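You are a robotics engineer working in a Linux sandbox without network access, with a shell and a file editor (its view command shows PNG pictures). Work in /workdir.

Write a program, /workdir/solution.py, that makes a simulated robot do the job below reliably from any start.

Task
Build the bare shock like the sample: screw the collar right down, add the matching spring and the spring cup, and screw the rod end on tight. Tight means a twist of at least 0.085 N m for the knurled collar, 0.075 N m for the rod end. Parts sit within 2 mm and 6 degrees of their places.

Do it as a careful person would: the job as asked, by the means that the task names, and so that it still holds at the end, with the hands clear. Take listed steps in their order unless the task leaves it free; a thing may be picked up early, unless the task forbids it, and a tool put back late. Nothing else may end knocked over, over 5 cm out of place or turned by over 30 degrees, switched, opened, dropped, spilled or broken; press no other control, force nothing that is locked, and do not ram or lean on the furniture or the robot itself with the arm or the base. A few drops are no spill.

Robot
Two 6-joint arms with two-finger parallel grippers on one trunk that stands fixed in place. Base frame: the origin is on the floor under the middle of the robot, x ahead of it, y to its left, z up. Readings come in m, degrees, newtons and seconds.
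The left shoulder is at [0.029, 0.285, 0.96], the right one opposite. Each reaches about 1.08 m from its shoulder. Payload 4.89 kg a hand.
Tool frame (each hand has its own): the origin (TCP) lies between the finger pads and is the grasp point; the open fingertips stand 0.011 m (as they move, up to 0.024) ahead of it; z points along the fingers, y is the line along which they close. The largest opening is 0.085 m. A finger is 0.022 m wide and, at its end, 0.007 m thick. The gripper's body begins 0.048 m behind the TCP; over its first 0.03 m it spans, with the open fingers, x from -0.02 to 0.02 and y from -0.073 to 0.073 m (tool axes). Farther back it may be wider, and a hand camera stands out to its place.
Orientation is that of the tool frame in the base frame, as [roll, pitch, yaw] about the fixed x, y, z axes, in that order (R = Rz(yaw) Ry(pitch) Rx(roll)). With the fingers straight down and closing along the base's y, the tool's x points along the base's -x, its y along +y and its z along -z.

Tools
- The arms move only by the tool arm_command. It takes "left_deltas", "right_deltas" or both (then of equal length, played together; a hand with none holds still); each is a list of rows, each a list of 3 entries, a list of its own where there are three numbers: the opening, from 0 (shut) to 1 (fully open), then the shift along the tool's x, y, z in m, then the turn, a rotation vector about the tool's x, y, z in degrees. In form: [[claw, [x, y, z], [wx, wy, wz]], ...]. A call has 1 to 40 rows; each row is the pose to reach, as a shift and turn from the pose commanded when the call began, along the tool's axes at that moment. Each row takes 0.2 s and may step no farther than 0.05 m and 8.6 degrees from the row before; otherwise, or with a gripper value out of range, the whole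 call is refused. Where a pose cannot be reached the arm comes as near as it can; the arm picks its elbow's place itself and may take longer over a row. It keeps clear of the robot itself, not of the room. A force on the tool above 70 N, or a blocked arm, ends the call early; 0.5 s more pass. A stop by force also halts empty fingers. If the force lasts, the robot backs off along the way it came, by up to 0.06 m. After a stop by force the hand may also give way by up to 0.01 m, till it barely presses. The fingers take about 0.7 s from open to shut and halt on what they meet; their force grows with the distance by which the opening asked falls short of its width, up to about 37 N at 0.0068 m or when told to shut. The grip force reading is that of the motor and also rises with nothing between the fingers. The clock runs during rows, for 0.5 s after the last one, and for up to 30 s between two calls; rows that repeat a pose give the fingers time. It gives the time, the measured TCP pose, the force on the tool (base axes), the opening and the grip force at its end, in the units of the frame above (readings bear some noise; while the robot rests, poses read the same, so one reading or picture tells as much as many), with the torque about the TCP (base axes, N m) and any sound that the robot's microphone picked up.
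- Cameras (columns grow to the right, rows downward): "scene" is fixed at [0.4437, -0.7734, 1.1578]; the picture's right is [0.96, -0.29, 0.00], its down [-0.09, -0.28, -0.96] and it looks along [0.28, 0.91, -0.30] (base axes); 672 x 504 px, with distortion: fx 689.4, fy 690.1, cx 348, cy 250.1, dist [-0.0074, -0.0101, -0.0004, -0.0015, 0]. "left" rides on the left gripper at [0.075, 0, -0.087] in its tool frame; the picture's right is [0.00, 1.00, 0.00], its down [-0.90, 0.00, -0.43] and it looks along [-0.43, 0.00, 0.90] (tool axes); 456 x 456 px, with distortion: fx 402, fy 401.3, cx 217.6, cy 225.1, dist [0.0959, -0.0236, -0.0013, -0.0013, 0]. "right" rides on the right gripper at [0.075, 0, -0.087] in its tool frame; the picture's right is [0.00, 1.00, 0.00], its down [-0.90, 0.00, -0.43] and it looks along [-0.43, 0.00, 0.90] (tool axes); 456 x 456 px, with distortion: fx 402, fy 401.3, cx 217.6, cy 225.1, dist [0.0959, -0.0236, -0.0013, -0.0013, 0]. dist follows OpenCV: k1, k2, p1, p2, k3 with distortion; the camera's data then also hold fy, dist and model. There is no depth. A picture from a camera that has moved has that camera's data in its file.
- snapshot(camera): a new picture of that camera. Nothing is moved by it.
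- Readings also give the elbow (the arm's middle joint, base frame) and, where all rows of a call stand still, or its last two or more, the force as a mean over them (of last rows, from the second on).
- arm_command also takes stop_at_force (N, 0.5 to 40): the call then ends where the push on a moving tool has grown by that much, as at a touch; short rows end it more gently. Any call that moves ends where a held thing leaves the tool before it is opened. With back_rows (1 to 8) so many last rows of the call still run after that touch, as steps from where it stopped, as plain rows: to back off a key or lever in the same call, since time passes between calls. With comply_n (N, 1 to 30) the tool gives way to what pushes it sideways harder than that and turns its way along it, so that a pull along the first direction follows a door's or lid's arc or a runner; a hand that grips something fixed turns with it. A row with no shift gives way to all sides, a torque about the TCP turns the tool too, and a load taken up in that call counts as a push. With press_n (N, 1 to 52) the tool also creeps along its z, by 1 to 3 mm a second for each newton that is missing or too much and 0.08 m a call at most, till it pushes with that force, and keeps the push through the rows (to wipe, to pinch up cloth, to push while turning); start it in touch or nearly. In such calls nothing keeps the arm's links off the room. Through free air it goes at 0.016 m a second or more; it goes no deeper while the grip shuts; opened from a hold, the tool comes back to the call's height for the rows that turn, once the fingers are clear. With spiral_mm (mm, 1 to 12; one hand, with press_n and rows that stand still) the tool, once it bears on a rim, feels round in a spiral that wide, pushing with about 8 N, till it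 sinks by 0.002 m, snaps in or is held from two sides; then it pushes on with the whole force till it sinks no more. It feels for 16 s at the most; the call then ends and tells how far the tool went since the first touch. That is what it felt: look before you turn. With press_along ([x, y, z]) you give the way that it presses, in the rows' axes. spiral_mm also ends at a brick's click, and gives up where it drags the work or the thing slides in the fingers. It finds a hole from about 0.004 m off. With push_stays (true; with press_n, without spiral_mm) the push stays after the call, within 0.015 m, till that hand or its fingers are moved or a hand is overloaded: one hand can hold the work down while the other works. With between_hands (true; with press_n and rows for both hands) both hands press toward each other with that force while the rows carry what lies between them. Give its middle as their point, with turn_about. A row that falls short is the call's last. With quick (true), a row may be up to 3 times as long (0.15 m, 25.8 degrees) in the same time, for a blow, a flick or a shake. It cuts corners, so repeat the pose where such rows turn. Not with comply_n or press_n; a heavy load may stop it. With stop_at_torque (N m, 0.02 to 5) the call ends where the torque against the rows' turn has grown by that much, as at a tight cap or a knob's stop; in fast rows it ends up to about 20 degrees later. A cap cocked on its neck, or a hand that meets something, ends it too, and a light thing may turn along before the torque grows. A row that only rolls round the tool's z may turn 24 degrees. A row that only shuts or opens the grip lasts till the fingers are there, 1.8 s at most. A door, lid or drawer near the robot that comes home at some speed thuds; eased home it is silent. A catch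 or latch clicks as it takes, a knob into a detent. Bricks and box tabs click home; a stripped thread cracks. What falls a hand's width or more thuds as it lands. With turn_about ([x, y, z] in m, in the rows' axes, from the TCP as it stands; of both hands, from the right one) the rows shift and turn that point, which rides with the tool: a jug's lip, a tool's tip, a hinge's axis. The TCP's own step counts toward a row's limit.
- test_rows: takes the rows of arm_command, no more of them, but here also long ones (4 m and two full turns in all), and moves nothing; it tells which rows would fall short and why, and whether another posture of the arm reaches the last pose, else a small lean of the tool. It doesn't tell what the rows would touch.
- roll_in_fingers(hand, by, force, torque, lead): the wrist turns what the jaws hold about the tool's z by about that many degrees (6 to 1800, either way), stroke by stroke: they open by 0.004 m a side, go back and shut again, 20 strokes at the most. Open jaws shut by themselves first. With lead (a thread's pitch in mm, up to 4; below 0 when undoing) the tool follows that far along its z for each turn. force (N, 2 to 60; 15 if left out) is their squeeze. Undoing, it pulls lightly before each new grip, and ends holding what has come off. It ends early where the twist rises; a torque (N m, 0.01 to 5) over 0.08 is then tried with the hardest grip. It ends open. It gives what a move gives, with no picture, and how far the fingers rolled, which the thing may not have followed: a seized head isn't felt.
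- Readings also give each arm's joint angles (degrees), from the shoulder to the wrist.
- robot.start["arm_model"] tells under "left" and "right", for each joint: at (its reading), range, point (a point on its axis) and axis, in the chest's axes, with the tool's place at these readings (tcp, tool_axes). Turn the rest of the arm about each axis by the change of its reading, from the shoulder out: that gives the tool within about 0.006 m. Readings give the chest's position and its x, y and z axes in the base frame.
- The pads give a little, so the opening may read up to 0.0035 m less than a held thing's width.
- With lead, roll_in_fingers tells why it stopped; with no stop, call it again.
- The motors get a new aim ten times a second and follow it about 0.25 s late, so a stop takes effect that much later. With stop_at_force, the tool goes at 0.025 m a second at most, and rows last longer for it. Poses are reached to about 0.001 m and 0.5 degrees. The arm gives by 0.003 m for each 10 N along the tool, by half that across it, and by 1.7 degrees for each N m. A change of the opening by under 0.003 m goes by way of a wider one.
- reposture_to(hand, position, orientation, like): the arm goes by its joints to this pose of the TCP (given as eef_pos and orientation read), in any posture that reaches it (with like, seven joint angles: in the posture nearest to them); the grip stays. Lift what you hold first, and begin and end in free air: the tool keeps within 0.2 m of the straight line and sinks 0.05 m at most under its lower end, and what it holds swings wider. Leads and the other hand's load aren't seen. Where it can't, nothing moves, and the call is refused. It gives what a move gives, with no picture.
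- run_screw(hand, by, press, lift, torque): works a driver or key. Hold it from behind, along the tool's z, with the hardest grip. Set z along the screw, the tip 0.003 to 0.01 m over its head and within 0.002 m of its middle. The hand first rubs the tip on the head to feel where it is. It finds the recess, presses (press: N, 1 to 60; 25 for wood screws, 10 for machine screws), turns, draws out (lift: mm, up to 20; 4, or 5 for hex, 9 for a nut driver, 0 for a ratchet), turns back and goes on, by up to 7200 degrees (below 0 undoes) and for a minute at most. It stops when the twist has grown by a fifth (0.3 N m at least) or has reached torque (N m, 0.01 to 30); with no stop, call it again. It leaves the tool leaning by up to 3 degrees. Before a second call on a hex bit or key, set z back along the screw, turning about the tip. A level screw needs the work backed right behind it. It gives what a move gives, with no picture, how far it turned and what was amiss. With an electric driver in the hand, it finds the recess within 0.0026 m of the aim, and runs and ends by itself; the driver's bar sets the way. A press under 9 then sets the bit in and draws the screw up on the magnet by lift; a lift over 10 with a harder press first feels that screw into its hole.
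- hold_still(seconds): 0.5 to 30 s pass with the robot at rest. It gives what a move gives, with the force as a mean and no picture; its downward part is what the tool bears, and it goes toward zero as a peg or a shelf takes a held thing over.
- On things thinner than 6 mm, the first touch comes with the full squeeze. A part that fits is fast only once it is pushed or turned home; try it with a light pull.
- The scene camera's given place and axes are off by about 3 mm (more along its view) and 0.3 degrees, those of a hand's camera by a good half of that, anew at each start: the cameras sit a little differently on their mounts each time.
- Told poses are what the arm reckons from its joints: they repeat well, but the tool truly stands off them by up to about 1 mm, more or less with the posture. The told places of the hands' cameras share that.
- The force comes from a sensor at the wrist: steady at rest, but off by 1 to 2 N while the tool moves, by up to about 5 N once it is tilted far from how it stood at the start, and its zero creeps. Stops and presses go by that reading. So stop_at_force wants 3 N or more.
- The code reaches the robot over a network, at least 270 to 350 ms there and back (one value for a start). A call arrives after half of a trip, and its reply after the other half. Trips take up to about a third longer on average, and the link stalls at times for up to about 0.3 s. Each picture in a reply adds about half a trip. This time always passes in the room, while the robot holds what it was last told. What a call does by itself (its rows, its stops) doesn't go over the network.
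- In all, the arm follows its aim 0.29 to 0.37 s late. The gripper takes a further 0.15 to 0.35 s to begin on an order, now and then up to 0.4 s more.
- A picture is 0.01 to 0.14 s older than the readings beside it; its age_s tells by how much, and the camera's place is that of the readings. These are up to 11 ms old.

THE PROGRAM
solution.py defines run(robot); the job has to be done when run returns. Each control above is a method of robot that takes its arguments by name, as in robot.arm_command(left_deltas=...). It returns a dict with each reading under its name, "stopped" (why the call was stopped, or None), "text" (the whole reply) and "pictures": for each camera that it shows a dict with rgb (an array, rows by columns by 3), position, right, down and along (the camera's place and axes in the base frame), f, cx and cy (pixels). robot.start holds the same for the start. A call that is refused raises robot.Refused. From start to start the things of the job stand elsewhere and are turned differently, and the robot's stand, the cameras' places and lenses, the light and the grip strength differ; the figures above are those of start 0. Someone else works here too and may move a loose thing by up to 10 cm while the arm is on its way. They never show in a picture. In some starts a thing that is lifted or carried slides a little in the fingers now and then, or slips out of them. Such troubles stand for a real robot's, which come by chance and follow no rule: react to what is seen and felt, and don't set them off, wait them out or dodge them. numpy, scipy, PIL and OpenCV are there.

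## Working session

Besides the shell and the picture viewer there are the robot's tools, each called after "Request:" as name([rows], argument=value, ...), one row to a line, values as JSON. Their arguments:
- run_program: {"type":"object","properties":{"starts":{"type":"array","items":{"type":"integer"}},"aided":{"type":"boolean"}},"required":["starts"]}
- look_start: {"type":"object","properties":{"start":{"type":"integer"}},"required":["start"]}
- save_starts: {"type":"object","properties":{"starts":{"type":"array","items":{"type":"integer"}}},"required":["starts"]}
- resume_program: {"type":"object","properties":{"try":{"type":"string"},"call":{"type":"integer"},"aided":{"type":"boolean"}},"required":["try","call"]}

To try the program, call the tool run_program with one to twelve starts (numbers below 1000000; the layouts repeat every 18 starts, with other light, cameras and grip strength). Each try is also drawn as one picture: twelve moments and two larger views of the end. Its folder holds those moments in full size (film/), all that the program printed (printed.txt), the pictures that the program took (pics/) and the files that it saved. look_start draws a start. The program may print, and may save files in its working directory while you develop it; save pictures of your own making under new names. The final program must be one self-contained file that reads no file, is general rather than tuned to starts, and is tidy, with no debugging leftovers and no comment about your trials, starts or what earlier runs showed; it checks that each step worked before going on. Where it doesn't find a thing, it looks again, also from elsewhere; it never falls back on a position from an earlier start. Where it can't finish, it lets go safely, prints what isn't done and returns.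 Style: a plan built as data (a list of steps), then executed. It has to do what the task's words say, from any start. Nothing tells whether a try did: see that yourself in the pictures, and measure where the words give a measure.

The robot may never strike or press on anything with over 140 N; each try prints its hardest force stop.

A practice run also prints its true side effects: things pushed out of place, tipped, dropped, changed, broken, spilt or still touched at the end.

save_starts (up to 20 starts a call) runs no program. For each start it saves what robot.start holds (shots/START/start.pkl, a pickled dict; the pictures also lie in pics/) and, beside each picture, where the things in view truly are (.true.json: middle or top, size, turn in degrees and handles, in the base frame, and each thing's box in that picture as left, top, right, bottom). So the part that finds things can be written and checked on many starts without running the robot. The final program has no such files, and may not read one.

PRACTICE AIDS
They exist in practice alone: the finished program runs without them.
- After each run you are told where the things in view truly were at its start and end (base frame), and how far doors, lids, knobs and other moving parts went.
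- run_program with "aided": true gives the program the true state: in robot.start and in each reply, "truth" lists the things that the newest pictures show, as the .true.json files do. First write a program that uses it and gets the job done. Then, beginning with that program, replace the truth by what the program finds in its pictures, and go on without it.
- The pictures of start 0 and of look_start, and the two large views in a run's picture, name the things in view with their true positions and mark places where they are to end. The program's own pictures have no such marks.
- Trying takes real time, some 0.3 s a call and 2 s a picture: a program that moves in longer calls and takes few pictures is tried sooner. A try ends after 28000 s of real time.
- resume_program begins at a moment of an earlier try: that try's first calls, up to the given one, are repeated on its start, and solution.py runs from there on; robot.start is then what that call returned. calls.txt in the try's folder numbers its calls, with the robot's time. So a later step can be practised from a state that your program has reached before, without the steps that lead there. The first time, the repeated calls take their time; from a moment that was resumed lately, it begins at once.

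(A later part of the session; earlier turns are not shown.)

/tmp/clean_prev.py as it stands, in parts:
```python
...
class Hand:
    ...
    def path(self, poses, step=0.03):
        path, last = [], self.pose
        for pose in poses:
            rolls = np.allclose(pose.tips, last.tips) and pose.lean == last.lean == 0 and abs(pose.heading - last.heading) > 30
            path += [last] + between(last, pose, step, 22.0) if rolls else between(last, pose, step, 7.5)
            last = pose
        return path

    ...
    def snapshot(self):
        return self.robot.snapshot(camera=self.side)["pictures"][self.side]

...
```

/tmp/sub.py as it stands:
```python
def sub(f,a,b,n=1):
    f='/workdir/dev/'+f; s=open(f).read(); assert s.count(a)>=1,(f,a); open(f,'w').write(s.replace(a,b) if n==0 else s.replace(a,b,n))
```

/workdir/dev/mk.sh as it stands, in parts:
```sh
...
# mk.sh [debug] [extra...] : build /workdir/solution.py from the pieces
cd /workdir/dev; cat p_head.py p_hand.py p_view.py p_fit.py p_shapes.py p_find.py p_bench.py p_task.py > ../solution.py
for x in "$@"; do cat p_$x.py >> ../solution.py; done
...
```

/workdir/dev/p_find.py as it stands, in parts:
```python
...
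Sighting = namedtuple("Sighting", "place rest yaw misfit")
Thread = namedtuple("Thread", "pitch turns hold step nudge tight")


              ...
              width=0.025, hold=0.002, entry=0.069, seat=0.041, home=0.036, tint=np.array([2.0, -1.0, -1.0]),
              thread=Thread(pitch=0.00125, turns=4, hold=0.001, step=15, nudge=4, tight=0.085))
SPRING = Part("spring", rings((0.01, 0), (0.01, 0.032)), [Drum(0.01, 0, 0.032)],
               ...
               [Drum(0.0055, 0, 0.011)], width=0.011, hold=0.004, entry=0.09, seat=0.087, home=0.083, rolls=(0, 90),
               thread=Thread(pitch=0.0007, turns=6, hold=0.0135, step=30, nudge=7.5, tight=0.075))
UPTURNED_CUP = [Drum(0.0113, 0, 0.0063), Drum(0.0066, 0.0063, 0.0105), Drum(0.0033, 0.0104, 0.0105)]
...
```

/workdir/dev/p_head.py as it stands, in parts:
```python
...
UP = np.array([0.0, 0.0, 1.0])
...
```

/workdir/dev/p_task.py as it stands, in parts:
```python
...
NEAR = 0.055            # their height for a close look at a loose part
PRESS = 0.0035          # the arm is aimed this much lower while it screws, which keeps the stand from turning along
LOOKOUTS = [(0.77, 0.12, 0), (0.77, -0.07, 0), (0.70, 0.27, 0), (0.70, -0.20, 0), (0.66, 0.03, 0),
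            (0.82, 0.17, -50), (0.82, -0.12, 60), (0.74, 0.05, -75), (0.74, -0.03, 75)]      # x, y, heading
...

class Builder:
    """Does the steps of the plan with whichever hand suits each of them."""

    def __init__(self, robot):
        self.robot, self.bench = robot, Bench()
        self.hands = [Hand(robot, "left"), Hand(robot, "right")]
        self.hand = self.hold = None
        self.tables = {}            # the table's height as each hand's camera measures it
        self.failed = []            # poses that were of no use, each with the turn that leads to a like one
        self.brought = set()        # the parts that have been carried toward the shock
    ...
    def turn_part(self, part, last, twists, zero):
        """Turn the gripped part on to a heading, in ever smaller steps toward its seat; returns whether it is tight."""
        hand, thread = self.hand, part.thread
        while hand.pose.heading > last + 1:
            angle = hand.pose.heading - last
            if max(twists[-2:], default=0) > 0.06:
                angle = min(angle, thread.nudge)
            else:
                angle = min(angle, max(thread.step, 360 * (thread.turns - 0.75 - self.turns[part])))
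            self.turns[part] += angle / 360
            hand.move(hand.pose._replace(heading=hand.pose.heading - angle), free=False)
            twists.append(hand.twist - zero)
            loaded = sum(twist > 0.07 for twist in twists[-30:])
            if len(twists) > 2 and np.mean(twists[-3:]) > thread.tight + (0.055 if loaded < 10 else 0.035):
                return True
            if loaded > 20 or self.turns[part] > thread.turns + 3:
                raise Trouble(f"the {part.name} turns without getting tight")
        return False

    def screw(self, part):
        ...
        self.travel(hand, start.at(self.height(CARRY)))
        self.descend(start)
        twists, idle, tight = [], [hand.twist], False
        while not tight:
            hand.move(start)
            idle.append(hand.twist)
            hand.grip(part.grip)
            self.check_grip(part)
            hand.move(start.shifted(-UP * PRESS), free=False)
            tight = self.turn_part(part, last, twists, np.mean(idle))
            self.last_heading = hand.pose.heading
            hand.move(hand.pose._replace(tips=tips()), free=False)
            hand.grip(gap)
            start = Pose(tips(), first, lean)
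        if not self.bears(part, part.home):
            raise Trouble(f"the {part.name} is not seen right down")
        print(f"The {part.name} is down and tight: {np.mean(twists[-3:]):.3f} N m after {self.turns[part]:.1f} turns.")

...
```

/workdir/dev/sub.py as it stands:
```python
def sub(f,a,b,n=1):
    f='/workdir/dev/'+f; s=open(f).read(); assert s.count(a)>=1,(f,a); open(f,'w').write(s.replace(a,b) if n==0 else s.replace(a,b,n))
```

Request:
resume_program(try="021_start74", call=243, aided=true)

```text
start 74: the program ran to its end; ended at 563 s after 69 calls; force stops 0; side effects: sk end is still touched; picture: runs/022_start74/film.png
truly, at the start (base frame, m): blue coil spring middle [0.804, 0.09, 0.756], turned 35.0 degrees; spring cup middle [0.769, 0.003, 0.745], turned -84.0 degrees; knurled collar middle [0.894, -0.047, 0.744], turned 153.0 degrees; rod end middle [0.807, -0.011, 0.752], turned 110.0 degrees; left tow shackle middle [0.822, -0.26, 0.827], turned to 0.0 degrees (shut 0.0, open 100.0); left front truck wheel middle [0.754, -0.356, 0.793], turned to 0.0 degrees (shut 0.0, open 360.0); right tow shackle middle [0.878, -0.26, 0.827], turned to 0.0 degrees (shut 0.0, open 100.0); left steering knuckle middle [0.78, -0.353, 0.795], turned to 0.0 degrees (shut -14.0, open 14.0); tie rod middle [0.838, -0.324, 0.806], slid to 0.0 (shut -0.008, open 0.008); temperature dial middle [0.912, -0.202, 0.816], turned to 0.0 degrees (shut 0.0, open 240.0); sandpaper sheet middle [0.833, -0.196, 0.741], its own corners [[0.856, -0.144, 0.74], [0.777, -0.187, 0.74], [0.81, -0.248, 0.74], [0.889, -0.206, 0.74]], 100% lying open; soldering station switch middle [0.894, -0.154, 0.762], turned to -12.0 degrees (shut -12.0, open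 12.0); yellow coil spring middle [0.787, 0.158, 0.756], turned -20.0 degrees; model truck middle [0.85, -0.51, 0.834], turned -90.0 degrees; soldering station middle [1.017, -0.2, 0.794], turned -90.0 degrees; sample shock middle [0.876, 0.205, 0.794], turned -90.0 degrees
truly, at the end (base frame, m): blue coil spring middle [0.876, 0.07, 0.8], turned 14.0 degrees; spring cup middle [0.876, 0.07, 0.817], turned -72.0 degrees; knurled collar middle [0.876, 0.07, 0.78], turned -142.0 degrees; rod end middle [0.876, 0.07, 0.835], turned -96.0 degrees; shock stand middle [0.876, 0.07, 0.785], turned -107.0 degrees; yellow coil spring middle [0.787, 0.158, 0.756], turned -20.0 degrees; sample shock middle [0.876, 0.205, 0.794], turned -90.0 degrees; steering wheel middle [1.046, 0.095, 0.789], turned to -0.0 degrees (shut -35.0, open 35.0); radio transmitter middle [1.057, 0.136, 0.788], turned -86.0 degrees; iron cord middle [0.984, -0.075, 0.748]; soldering iron middle [1.102, -0.015, 0.788], turned -90.0 degrees; iron stand middle [1.09, -0.015, 0.767], turned -90.0 degrees; soldering station middle [1.017, -0.2, 0.794], turned -90.0 degrees; temperature dial middle [0.912, -0.202, 0.816], turned to 0.0 degrees (shut 0.0, open 240.0); sandpaper sheet middle [0.833, -0.196, 0.741], its own corners [[0.856, -0.144, 0.74], [0.777, -0.187, 0.74], [0.81, -0.248, 0.74], [0.889, -0.206, 0.74]], 100% lying open; right tow shackle middle [0.878, -0.26, 0.827], turned to 0.0 degrees (shut 0.0, open 100.0)
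truly, parts that move: left tow shackle turns from 0 (shut) to 100 (open) degrees: 0 at the start, 0 to 0 on the way, 0 at the end; left front truck wheel turns from 0 (shut) to 360 (open) degrees: 0 at the start, 0 to 0 on the way, 0 at the end; right tow shackle turns from 0 (shut) to 100 (open) degrees: 0 at the start, 0 to 0 on the way, 0 at the end; left steering knuckle turns from -14 (shut) to 14 (open) degrees: 0 at the start, 0 to 0 on the way, 0 at the end; tie rod slides from -8 (shut) to 8 (open) mm: 0 at the start, 0 to 0 on the way, 0 at the end; temperature dial turns from 0 (shut) to 240 (open) degrees: 0 at the start, 0 to 0 on the way, 0 at the end; soldering station switch turns from -12 (shut) to 12 (open) degrees: -12 at the start, -12 to -12 on the way, -12 at the end; steering wheel turns from -35 (shut) to 35 (open) degrees: -0 at the start, -0 to -0 on the way, -0 at the end
['stopped', 'text', 'time', 'left_eef_pos', 'left_orientation', 'left_ft_force', 'left_ft_torque', 'left_grip_width', 'left_grip_force', 'left_joint angles', 'left_elbow', 'right_eef_pos', 'right_orientation', 'right_ft_force', 'right_ft_torque', 'right_grip_width', 'right_grip_force', 'right_joint angles', 'right_elbow', "left joints allow a turn about the tool's z of", 'chest position', 'chest axes', 'truth', 'pictures', 'arm_model']
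P 0.0035 w 0.0073 -8/0.03 1/0.02 10/0.05 19/0.02 28/0.04 37/0.05 46/0.11 55/0.08 64/0.06 72/0.10 81/0.09 90/0.08 99/0.08 108/0.11 117/0.10 126/0.13  F [-1.0, 1.1, 4.3] z 0.835 s 0.0 c -50.0
P 0.0035 w 0.0073 135/0.16 143/0.15 152/0.17 161/0.17 169/0.20 178/0.26 186/0.22 195/0.27 202/0.26 210/0.27 218/0.24 224/0.29 228/0.28 233/0.29 236/0.33  F [0.3, 1.3, 4.5] z 0.835 s -17.0 c -72.0
time: 561.9
left_eef_pos: [0.8759, 0.0705, 0.8595]
left_orientation: [180.0, 0.1, 74.8]
left_ft_force: [0.3, 1.3, 4.5]
left_ft_torque: [-0.27, -0.22, 0.31]
left_grip_width: 0.0088
left_grip_force: 29.4
left_joint angles: [14.5, 65.6, 0.0, 29.5, 95.0, 89.9, -90.7]
left_elbow: [0.433, 0.3159, 1.136]
right_eef_pos: [0.4514, -0.5259, 1.0236]
right_orientation: [179.8, 0.1, -179.8]
right_ft_force: [0.3, -1.0, 0.4]
right_ft_torque: [0.17, 0.02, 0.0]
right_grip_width: 0.06
right_grip_force: 0.0
right_joint angles: [-34.6, -12.8, 0.0, 118.9, 106.1, 89.8, -34.8]
right_elbow: [-0.013, -0.361, 1.374]
left joints allow a turn about the tool's z of: [80.0, -260.0]
chest position: [-0.0, 0.0001, 0.96]
chest axes: [[1.0, 0.0, 0.0001], [0.0, 1.0, 0.0], [-0.0001, 0.0, 1.0]]
```

```bash
cd /workdir/dev; cat > x3.py <<'E'
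import numpy as np
from scipy.spatial.transform import Rotation
def run(robot):
    st = dict(r=robot.start, g=.0208 / .085, ang=-53, hand=0)
    def cmd(g=None, dz=0, turn=0, dx=0):
        if g is not None: st['g'] = g
        n = max(1, int(np.ceil(abs(turn) / 22)))
        A = Rotation.from_euler('xyz', st['r']['left_orientation'], degrees=True).as_matrix()
        sh = (A.T @ [dx, 0, 0]).tolist(); sh[2] = dz
        rows = [[st['g'], sh, [0, 0, turn * (i + 1) / n]] for i in range(n)]
        if g is None: rows += rows[-1:]
        st['r'] = robot.arm_command(left_deltas=rows); st['hand'] += turn
        if st['r']['stopped']: print('stopped', st['r']['stopped'])
        for w in ('crack', 'click', 'thud', 'ound'):
            if w in st['r']['text']: print('TEXT', st['r']['text'][-300:])
    def tw(): return st['r']['left_ft_torque'][2]
    def truth():
        T = {t['name']: t for t in robot.snapshot(camera='left')['truth']}
        r, s = T['rod end']['yaw'], T['shock stand']['yaw']; true = 247 - (r - s)
        return st['ang'] + (true - st['ang'] + 180) % 360 - 180, s + 90, T['rod end']['centre'][2], T['spring cup']['yaw']
    def regrip(way):
        true, s, z, c = truth(); st['ang'] = true
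        aligned = true - s + 53
        want = (aligned + 20) % 180 - 20 if way > 0 else (aligned + 150) % 180 + 30
        cmd(turn=want - st['hand'])
    def drive(P, goal, step):
        way = 1 if goal > st['ang'] else -1; done = False; out = 'P%.0f: ' % (P * 1000)
        while not done:
            regrip(way); z0 = tw(); cmd(g=0); cmd(dz=P)
            while not done and (st['hand'] + step <= 250 if way > 0 else st['hand'] - step >= -70):
                cmd(turn=step * way); st['ang'] += step * way; true, s, z, c = truth()
                out += '%.0f/%.2f ' % (true, tw() - z0)
                done = abs(st['ang'] - true) > 20 or abs(tw() - z0) > .36 or (true - goal) * way > 0
            out += '[F%.0f z%.3f s%.0f c%.0f] ' % (st['r']['left_ft_force'][2], z, s, c)
            cmd(dz=-P); cmd(g=.0208 / .085)
        print(out, 'free z', truth()[2])
    drive(.022, 700, 20)
    drive(.013, -100, 45)
    drive(.013, 700, 20)
    drive(.013, -100, 45)
    drive(.008, 700, 20)
E
cp x3.py ../solution.py
```

```text
(no output)
```

Request:
resume_program(try="021_start74", call=243, aided=true)

```text
start 74: the program ran to its end; ended at 600 s after 91 calls; force stops 0; side effects: none; picture: runs/023_start74/film.png
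truly, at the start (base frame, m): blue coil spring middle [0.804, 0.09, 0.756], turned 35.0 degrees; spring cup middle [0.769, 0.003, 0.745], turned -84.0 degrees; knurled collar middle [0.894, -0.047, 0.744], turned 153.0 degrees; rod end middle [0.807, -0.011, 0.752], turned 110.0 degrees; left tow shackle middle [0.822, -0.26, 0.827], turned to 0.0 degrees (shut 0.0, open 100.0); left front truck wheel middle [0.754, -0.356, 0.793], turned to 0.0 degrees (shut 0.0, open 360.0); right tow shackle middle [0.878, -0.26, 0.827], turned to 0.0 degrees (shut 0.0, open 100.0); left steering knuckle middle [0.78, -0.353, 0.795], turned to 0.0 degrees (shut -14.0, open 14.0); tie rod middle [0.838, -0.324, 0.806], slid to 0.0 (shut -0.008, open 0.008); temperature dial middle [0.912, -0.202, 0.816], turned to 0.0 degrees (shut 0.0, open 240.0); sandpaper sheet middle [0.833, -0.196, 0.741], its own corners [[0.856, -0.144, 0.74], [0.777, -0.187, 0.74], [0.81, -0.248, 0.74], [0.889, -0.206, 0.74]], 100% lying open; soldering station switch middle [0.894, -0.154, 0.762], turned to -12.0 degrees (shut -12.0, open 12.0); yellow coil spring middle [0.787, 0.158, 0.756], turned -20.0 degrees; model truck middle [0.85, -0.51, 0.834], turned -90.0 degrees; soldering station middle [1.017, -0.2, 0.794], turned -90.0 degrees; sample shock middle [0.876, 0.205, 0.794], turned -90.0 degrees
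truly, at the end (base frame, m): blue coil spring middle [0.875, 0.069, 0.8], turned 37.0 degrees; spring cup middle [0.875, 0.069, 0.818], turned -47.0 degrees; knurled collar middle [0.875, 0.069, 0.78], turned -123.0 degrees; rod end middle [0.875, 0.069, 0.835], turned -81.0 degrees; shock stand middle [0.875, 0.069, 0.785], turned -88.0 degrees; yellow coil spring middle [0.787, 0.158, 0.756], turned -20.0 degrees; sample shock middle [0.876, 0.205, 0.794], turned -90.0 degrees; steering wheel middle [1.046, 0.095, 0.789], turned to -0.0 degrees (shut -35.0, open 35.0); radio transmitter middle [1.057, 0.136, 0.788], turned -86.0 degrees; iron cord middle [0.984, -0.075, 0.748]; soldering iron middle [1.102, -0.015, 0.788], turned -90.0 degrees; iron stand middle [1.09, -0.015, 0.767], turned -90.0 degrees; soldering station middle [1.017, -0.2, 0.794], turned -90.0 degrees; temperature dial middle [0.912, -0.202, 0.816], turned to 0.0 degrees (shut 0.0, open 240.0); sandpaper sheet middle [0.833, -0.196, 0.741], its own corners [[0.856, -0.144, 0.74], [0.777, -0.187, 0.74], [0.81, -0.248, 0.74], [0.889, -0.206, 0.74]], 100% lying open; right tow shackle middle [0.878, -0.26, 0.827], turned to 0.0 degrees (shut 0.0, open 100.0)
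truly, parts that move: left tow shackle turns from 0 (shut) to 100 (open) degrees: 0 at the start, 0 to 0 on the way, 0 at the end; left front truck wheel turns from 0 (shut) to 360 (open) degrees: 0 at the start, 0 to 0 on the way, 0 at the end; right tow shackle turns from 0 (shut) to 100 (open) degrees: 0 at the start, 0 to 0 on the way, 0 at the end; left steering knuckle turns from -14 (shut) to 14 (open) degrees: 0 at the start, 0 to 0 on the way, 0 at the end; tie rod slides from -8 (shut) to 8 (open) mm: 0 at the start, 0 to 0 on the way, 0 at the end; temperature dial turns from 0 (shut) to 240 (open) degrees: 0 at the start, 0 to 0 on the way, 0 at the end; soldering station switch turns from -12 (shut) to 12 (open) degrees: -12 at the start, -12 to -12 on the way, -12 at the end; steering wheel turns from -35 (shut) to 35 (open) degrees: -0 at the start, -0 to -0 on the way, -0 at the end
P22: -33/0.01 -13/0.01 7/0.01 27/0.02 47/0.03 67/0.03 87/0.06 107/0.05 127/0.05 147/0.04 166/0.06 166/-0.02 [F33 z0.835 s0 c-52]  free z 0.835
P13: 102/-0.01 57/-0.02 [F22 z0.835 s1 c-49] -7/-0.03 -52/-0.04 -97/-0.03 [F23 z0.835 s2 c-48] -162/-0.03 [F22 z0.835 s2 c-47]  free z 0.835
P13: -162/0.00 -143/0.01 [F23 z0.835 s2 c-47]  free z 0.835
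P13: -119/0.00 [F23 z0.835 s2 c-47]  free z 0.835
P8: -120/-0.02 [F14 z0.835 s2 c-47]  free z 0.835
```

```bash
cd /workdir/dev; sed -i "s/<= 250/<= 201/; s/drive(.013, -100, 45)/drive(.013, -40, 45)/" x3.py; cp x3.py ../solution.py
```

```text
(no output)
```

Request:
resume_program(try="021_start74", call=243, aided=true)

```text
start 74: the program ran to its end; ended at 828 s after 279 calls; force stops 0; side effects: none; picture: runs/024_start74/film.png
truly, at the start (base frame, m): blue coil spring middle [0.804, 0.09, 0.756], turned 35.0 degrees; spring cup middle [0.769, 0.003, 0.745], turned -84.0 degrees; knurled collar middle [0.894, -0.047, 0.744], turned 153.0 degrees; rod end middle [0.807, -0.011, 0.752], turned 110.0 degrees; left tow shackle middle [0.822, -0.26, 0.827], turned to 0.0 degrees (shut 0.0, open 100.0); left front truck wheel middle [0.754, -0.356, 0.793], turned to 0.0 degrees (shut 0.0, open 360.0); right tow shackle middle [0.878, -0.26, 0.827], turned to 0.0 degrees (shut 0.0, open 100.0); left steering knuckle middle [0.78, -0.353, 0.795], turned to 0.0 degrees (shut -14.0, open 14.0); tie rod middle [0.838, -0.324, 0.806], slid to 0.0 (shut -0.008, open 0.008); temperature dial middle [0.912, -0.202, 0.816], turned to 0.0 degrees (shut 0.0, open 240.0); sandpaper sheet middle [0.833, -0.196, 0.741], its own corners [[0.856, -0.144, 0.74], [0.777, -0.187, 0.74], [0.81, -0.248, 0.74], [0.889, -0.206, 0.74]], 100% lying open; soldering station switch middle [0.894, -0.154, 0.762], turned to -12.0 degrees (shut -12.0, open 12.0); yellow coil spring middle [0.787, 0.158, 0.756], turned -20.0 degrees; model truck middle [0.85, -0.51, 0.834], turned -90.0 degrees; soldering station middle [1.017, -0.2, 0.794], turned -90.0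 degrees; sample shock middle [0.876, 0.205, 0.794], turned -90.0 degrees
truly, at the end (base frame, m): blue coil spring middle [0.877, 0.068, 0.799], turned -41.0 degrees; spring cup middle [0.877, 0.068, 0.817], turned -128.0 degrees; knurled collar middle [0.877, 0.068, 0.78], turned 162.0 degrees; rod end middle [0.877, 0.068, 0.834], turned 56.0 degrees; shock stand middle [0.877, 0.068, 0.785], turned -163.0 degrees; yellow coil spring middle [0.787, 0.158, 0.756], turned -20.0 degrees; sample shock middle [0.876, 0.205, 0.794], turned -90.0 degrees; steering wheel middle [1.046, 0.095, 0.789], turned to -0.0 degrees (shut -35.0, open 35.0); radio transmitter middle [1.057, 0.136, 0.788], turned -86.0 degrees; iron cord middle [0.984, -0.075, 0.748]; soldering iron middle [1.102, -0.015, 0.788], turned -90.0 degrees; soldering station switch middle [0.894, -0.154, 0.762], turned to -12.0 degrees (shut -12.0, open 12.0); iron stand middle [1.09, -0.015, 0.767], turned -90.0 degrees; soldering station middle [1.017, -0.2, 0.794], turned -90.0 degrees; temperature dial middle [0.912, -0.202, 0.816], turned to 0.0 degrees (shut 0.0, open 240.0); sandpaper sheet middle [0.833, -0.196, 0.741], its own corners [[0.856, -0.144, 0.74], [0.777, -0.187, 0.74], [0.81, -0.248, 0.74], [0.889, -0.206, 0.74]], 100% lying open
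truly, parts that move: left tow shackle turns from 0 (shut) to 100 (open) degrees: 0 at the start, 0 to 0 on the way, 0 at the end; left front truck wheel turns from 0 (shut) to 360 (open) degrees: 0 at the start, 0 to 0 on the way, 0 at the end; right tow shackle turns from 0 (shut) to 100 (open) degrees: 0 at the start, 0 to 0 on the way, 0 at the end; left steering knuckle turns from -14 (shut) to 14 (open) degrees: 0 at the start, 0 to 0 on the way, 0 at the end; tie rod slides from -8 (shut) to 8 (open) mm: 0 at the start, 0 to 0 on the way, 0 at the end; temperature dial turns from 0 (shut) to 240 (open) degrees: 0 at the start, 0 to 0 on the way, 0 at the end; soldering station switch turns from -12 (shut) to 12 (open) degrees: -12 at the start, -12 to -12 on the way, -12 at the end; steering wheel turns from -35 (shut) to 35 (open) degrees: -0 at the start, -0 to -0 on the way, -0 at the end
P22: -33/0.00 -13/0.00 7/0.00 27/0.01 47/0.02 67/0.02 87/0.02 107/0.01 127/0.04 147/0.01 [F35 z0.835 s0 c-51] 167/0.07 187/0.07 207/0.13 226/0.11 246/0.14 266/0.20 286/0.15 306/0.16 326/0.19 [F35 z0.834 s0 c-59] 344/0.29 364/0.21 383/0.27 402/0.33 401/0.31 [F32 z0.834 s-1 c-65]  free z 0.834
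P13: 358/-0.18 313/-0.18 268/-0.19 223/-0.20 [F23 z0.835 s-24 c86] 181/-0.22 136/-0.26 92/-0.29 47/-0.28 [F22 z0.835 s-23 c-100] 6/-0.29 -35/-0.32 -36/-0.12 [F18 z0.835 s-20 c-16]  free z 0.835
P13: -17/0.20 3/0.19 23/0.19 43/0.19 63/0.19 83/0.18 102/0.17 122/0.14 [F22 z0.835 s-20 c-174] 142/0.15 162/0.15 182/0.14 202/0.14 222/0.14 242/0.14 263/0.13 282/0.13 302/0.12 [F21 z0.834 s-21 c7] 322/0.11 341/0.13 361/0.13 381/0.16 392/0.27 394/0.25 [F19 z0.834 s-21 c-80]  free z 0.834
P13: 351/-0.18 307/-0.14 262/-0.18 218/-0.23 [F20 z0.835 s-47 c66] 176/-0.26 131/-0.24 86/-0.29 42/-0.29 [F21 z0.835 s-46 c-119] 0/-0.32 -40/-0.30 -42/-0.15 [F18 z0.835 s-43 c-36]  free z 0.835
P8: -23/0.18 -3/0.17 17/0.20 37/0.16 55/0.14 75/0.15 95/0.16 [F13 z0.835 s-44 c-173] 114/0.14 134/0.14 154/0.15 174/0.13 194/0.12 214/0.12 234/0.14 254/0.12 274/0.03 [F12 z0.834 s-45 c8] 294/0.11 314/0.11 334/0.10 354/0.09 373/0.18 385/0.32 388/0.22 [F12 z0.834 s-48 c-103]  free z 0.834
```

```bash
cd /workdir/dev; cat > ../solution.py <<'E'
import numpy as np
def run(robot):
    def truth():
        T = {t['name']: t for t in robot.snapshot(camera='left')['truth']}
        r, s = T['rod end']['yaw'], T['shock stand']['yaw']
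        return (247 - (r - s) + 90) % 360 - 90, s + 90, T['rod end']['centre'][2], T['spring cup']['yaw']
    for torque in (0.07, 0.1, 0.15):
        r = robot.roll_in_fingers(hand='left', by=720, force=15, torque=torque, lead=0.7)
        print(torque, truth(), r['stopped'], [l for l in r['text'].split('\n') if not l.startswith(('left_', 'right', 'chest', 'time', 'left joints'))], [k for k in r if k not in robot.start])
E
```

```text
(no output)
```

Request:
resume_program(try="021_start74", call=243, aided=true)

```text
start 74: the program ran to its end; ended at 559 s after 6 calls; force stops 0; side effects: none; picture: runs/025_start74/film.png
truly, at the start (base frame, m): blue coil spring middle [0.804, 0.09, 0.756], turned 35.0 degrees; spring cup middle [0.769, 0.003, 0.745], turned -84.0 degrees; knurled collar middle [0.894, -0.047, 0.744], turned 153.0 degrees; rod end middle [0.807, -0.011, 0.752], turned 110.0 degrees; left tow shackle middle [0.822, -0.26, 0.827], turned to 0.0 degrees (shut 0.0, open 100.0); left front truck wheel middle [0.754, -0.356, 0.793], turned to 0.0 degrees (shut 0.0, open 360.0); right tow shackle middle [0.878, -0.26, 0.827], turned to 0.0 degrees (shut 0.0, open 100.0); left steering knuckle middle [0.78, -0.353, 0.795], turned to 0.0 degrees (shut -14.0, open 14.0); tie rod middle [0.838, -0.324, 0.806], slid to 0.0 (shut -0.008, open 0.008); temperature dial middle [0.912, -0.202, 0.816], turned to 0.0 degrees (shut 0.0, open 240.0); sandpaper sheet middle [0.833, -0.196, 0.741], its own corners [[0.856, -0.144, 0.74], [0.777, -0.187, 0.74], [0.81, -0.248, 0.74], [0.889, -0.206, 0.74]], 100% lying open; soldering station switch middle [0.894, -0.154, 0.762], turned to -12.0 degrees (shut -12.0, open 12.0);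 yellow coil spring middle [0.787, 0.158, 0.756], turned -20.0 degrees; model truck middle [0.85, -0.51, 0.834], turned -90.0 degrees; soldering station middle [1.017, -0.2, 0.794], turned -90.0 degrees; sample shock middle [0.876, 0.205, 0.794], turned -90.0 degrees
truly, at the end (base frame, m): blue coil spring middle [0.876, 0.069, 0.8], turned 35.0 degrees; spring cup middle [0.876, 0.069, 0.818], turned -48.0 degrees; knurled collar middle [0.876, 0.07, 0.78], turned -126.0 degrees; rod end middle [0.876, 0.07, 0.835], turned 86.0 degrees; shock stand middle [0.876, 0.07, 0.785], turned -91.0 degrees; yellow coil spring middle [0.787, 0.158, 0.756], turned -20.0 degrees; sample shock middle [0.876, 0.205, 0.794], turned -90.0 degrees; steering wheel middle [1.046, 0.095, 0.789], turned to -0.0 degrees (shut -35.0, open 35.0); radio transmitter middle [1.057, 0.136, 0.788], turned -86.0 degrees; iron cord middle [0.984, -0.075, 0.748]; soldering iron middle [1.102, -0.015, 0.788], turned -90.0 degrees; iron stand middle [1.09, -0.015, 0.767], turned -90.0 degrees; soldering station middle [1.017, -0.2, 0.794], turned -90.0 degrees; temperature dial middle [0.912, -0.202, 0.816], turned to 0.0 degrees (shut 0.0, open 240.0); sandpaper sheet middle [0.833, -0.196, 0.741], its own corners [[0.856, -0.144, 0.74], [0.777, -0.187, 0.74], [0.81, -0.248, 0.74], [0.889, -0.206, 0.74]], 100% lying open; lamp board jig middle [1.035, 0.29, 0.749], turned -90.0 degrees
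truly, parts that move: left tow shackle turns from 0 (shut) to 100 (open) degrees: 0 at the start, 0 to 0 on the way, 0 at the end; left front truck wheel turns from 0 (shut) to 360 (open) degrees: 0 at the start, 0 to 0 on the way, 0 at the end; right tow shackle turns from 0 (shut) to 100 (open) degrees: 0 at the start, 0 to 0 on the way, 0 at the end; left steering knuckle turns from -14 (shut) to 14 (open) degrees: 0 at the start, 0 to 0 on the way, 0 at the end; tie rod slides from -8 (shut) to 8 (open) mm: 0 at the start, 0 to 0 on the way, 0 at the end; temperature dial turns from 0 (shut) to 240 (open) degrees: 0 at the start, 0 to 0 on the way, 0 at the end; soldering station switch turns from -12 (shut) to 12 (open) degrees: -12 at the start, -12 to -12 on the way, -12 at the end; steering wheel turns from -35 (shut) to 35 (open) degrees: -0 at the start, -0 to -0 on the way, -0 at the end
0.07 (32.0, 0.0, 0.835, -47.0) the twist at the wrist rose to the torque asked for ['fingers rolled: 46.0', 'strokes: 2', 'stopped: the twist at the wrist rose to the torque asked for'] ['left_mean force', 'right_mean force', 'fingers rolled', 'strokes']
0.1 (41.0, 0.0, 0.835, -47.0) the twist at the wrist rose to the torque asked for ['fingers rolled: 1.0', 'strokes: 2', 'stopped: the twist at the wrist rose to the torque asked for'] ['left_mean force', 'right_mean force', 'fingers rolled', 'strokes']
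0.15 (70.0, -1.0, 0.835, -48.0) the twist at the wrist rose to the torque asked for ['fingers rolled: 66.0', 'strokes: 2', 'stopped: the twist at the wrist rose to the torque asked for'] ['left_mean force', 'right_mean force', 'fingers rolled', 'strokes']
```

```bash
cd /workdir/dev; grep -o '146:144.*' ../runs/020_start74/printed.txt | cut -c1-400
```

```text
146:144/0.13(c-54 s0) 156:153/0.20(c-54 s0) 166:161/0.16(c-54 s0) 176:164/0.15(c-55 s0) 186:165/0.13(c-55 s0) 196:166/0.07(c-55 s0) 206:166/0.02(c-55 s0) 216:166/-0.04(c-55 s0)  F3 0.835
```

```bash
cd /workdir/dev; cat > /tmp/e.py <<'E'
import sys; sys.path.insert(0,'/workdir/dev')
from sub import sub
sub('p_find.py','''Thread = namedtuple("Thread", "pitch turns hold step nudge tight")
''','''
# While a part is screwed, the fingertips hold it so high over its foot and are aimed lower by the press, which keeps
# the stand from turning along. Near its seat it turns by steps, under load by nudges, and once tight by extra nudges.
Thread = namedtuple("Thread", "pitch turns hold press step nudge extra tight")
''')
sub('p_find.py','hold=0.001, step=15, nudge=4, tight=0.085','hold=0.001, press=0.005, step=15, nudge=4, extra=3, tight=0.085')
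sub('p_find.py','hold=0.0135, step=30, nudge=7.5, tight=0.075','hold=0.0135, press=0.0035, step=30, nudge=7.5, extra=5, tight=0.075')
sub('p_task.py','''PRESS = 0.0035          # the arm is aimed this much lower while it screws, which keeps the stand from turning along
''','''MARGIN = 0.035          # by which a twist has to pass the one that is asked for
''')
sub('p_task.py','''            loaded = sum(twist > 0.07 for twist in twists[-30:])
            if len(twists) > 2 and np.mean(twists[-3:]) > thread.tight + (0.055 if loaded < 10 else 0.035):
                return True
            if loaded > 20 or self.turns[part] > thread.turns + 3:
''','''            if steady_peak(twists[:-thread.extra]) > thread.tight + MARGIN:
                return True
            if sum(twist > 0.07 for twist in twists) > 24 or self.turns[part] > thread.turns + 3:
''')
sub('p_task.py','-UP * PRESS','-UP * thread.press')
sub('p_task.py','{np.mean(twists[-3:]):.3f}','{steady_peak(twists):.3f}')
sub('p_task.py','''class Builder:
''','''def steady_peak(readings):
    """The highest mean of three readings in a row."""
    return max((np.mean(readings[first:first + 3]) for first in range(len(readings) - 2)), default=0.0)


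class Builder:
''')
E
python3 /tmp/e.py; ./mk.sh debug; cat p_drop.py p_d1.py
```

```text
1302 ../solution.py


# ================= practice only: knock parts over on purpose and have them righted
_rng = np.random.default_rng()
def topple(self, part, how):
    bench = self.bench
    if how == "flip":
        grasp = self.look_at_part(part); s = bench.loose[part]._replace(rest="upturned"); bench.loose[part] = s
        hand, grasp = self.choose_grasp(part); self.travel(hand, grasp.at(self.height(CARRY)), opening=part.width + .011)
        assert grasp.lean == 48 or print("no flip grasp") or True
        self.descend(grasp); hand.grip(0); del bench.loose[part]; self.hold = Hold(part, np.zeros(3), grasp)
        pose = self.choose_landing(part, s, grasp); self.set_down(pose); spot = pose.tips
    else:
        self.take(part); hand = self.hand; opts = []
        for _ in range(600):
            spot = bench.spots()[_rng.integers(10)] + np.append(_rng.uniform(-.01, .01, 2), 0)
            pose = Pose(spot + UP * (0.035 if how == "tip" else CARRY), hand.outward(spot) + _rng.uniform(-160, 160), -50 if how == "tip" else self.hold.origin.lean)
            if self.suits(hand, pose) and spot[0] > bench.stand.place[0] - .125:
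                ob = bench.obstacles(spot); opts.append((min(np.hypot(*(ob - spot)[:, :2].T).min(), .035) + clearance(pose, .04, ob), pose))
        pose = max(opts, key=lambda o: o[0])[1]; spot = pose.tips
        self.travel(hand, pose.at(self.height(CARRY))); hand.move(pose); self.hold = None; hand.release(); self.rise()
    print("toppled", part.name, how, np.round(spot, 3))
    with suppress(Trouble):
        self.search(lambda: part in bench.loose, [(spot[0] - .02, spot[1], 0)])
    print("seen", part.name, part in bench.loose and bench.loose[part].rest)

def fetch(self, part):
    if part not in self.bench.loose: return
    self.take(part); self.set_down(self.hold.origin); print("fetched", part.name)

PLAN[2:2 if BUILD else None] = [Step("%s %s" % (n, p.name), f, a) for p, how in DROPS for n, f, a in (("topple", topple, (p, how)), ("fetch", fetch, (p,)))]
TRIES = 3
_carry_out = carry_out
def carry_out(builder, step):
    return _carry_out(builder, step) or step.action in (topple, fetch)
DROPS = [(ROD_END, "tip"), (CUP, "flip"), (COLLAR, "flip"), (SPRING, "tip"), (ROD_END, "tip")]; BUILD = True
```

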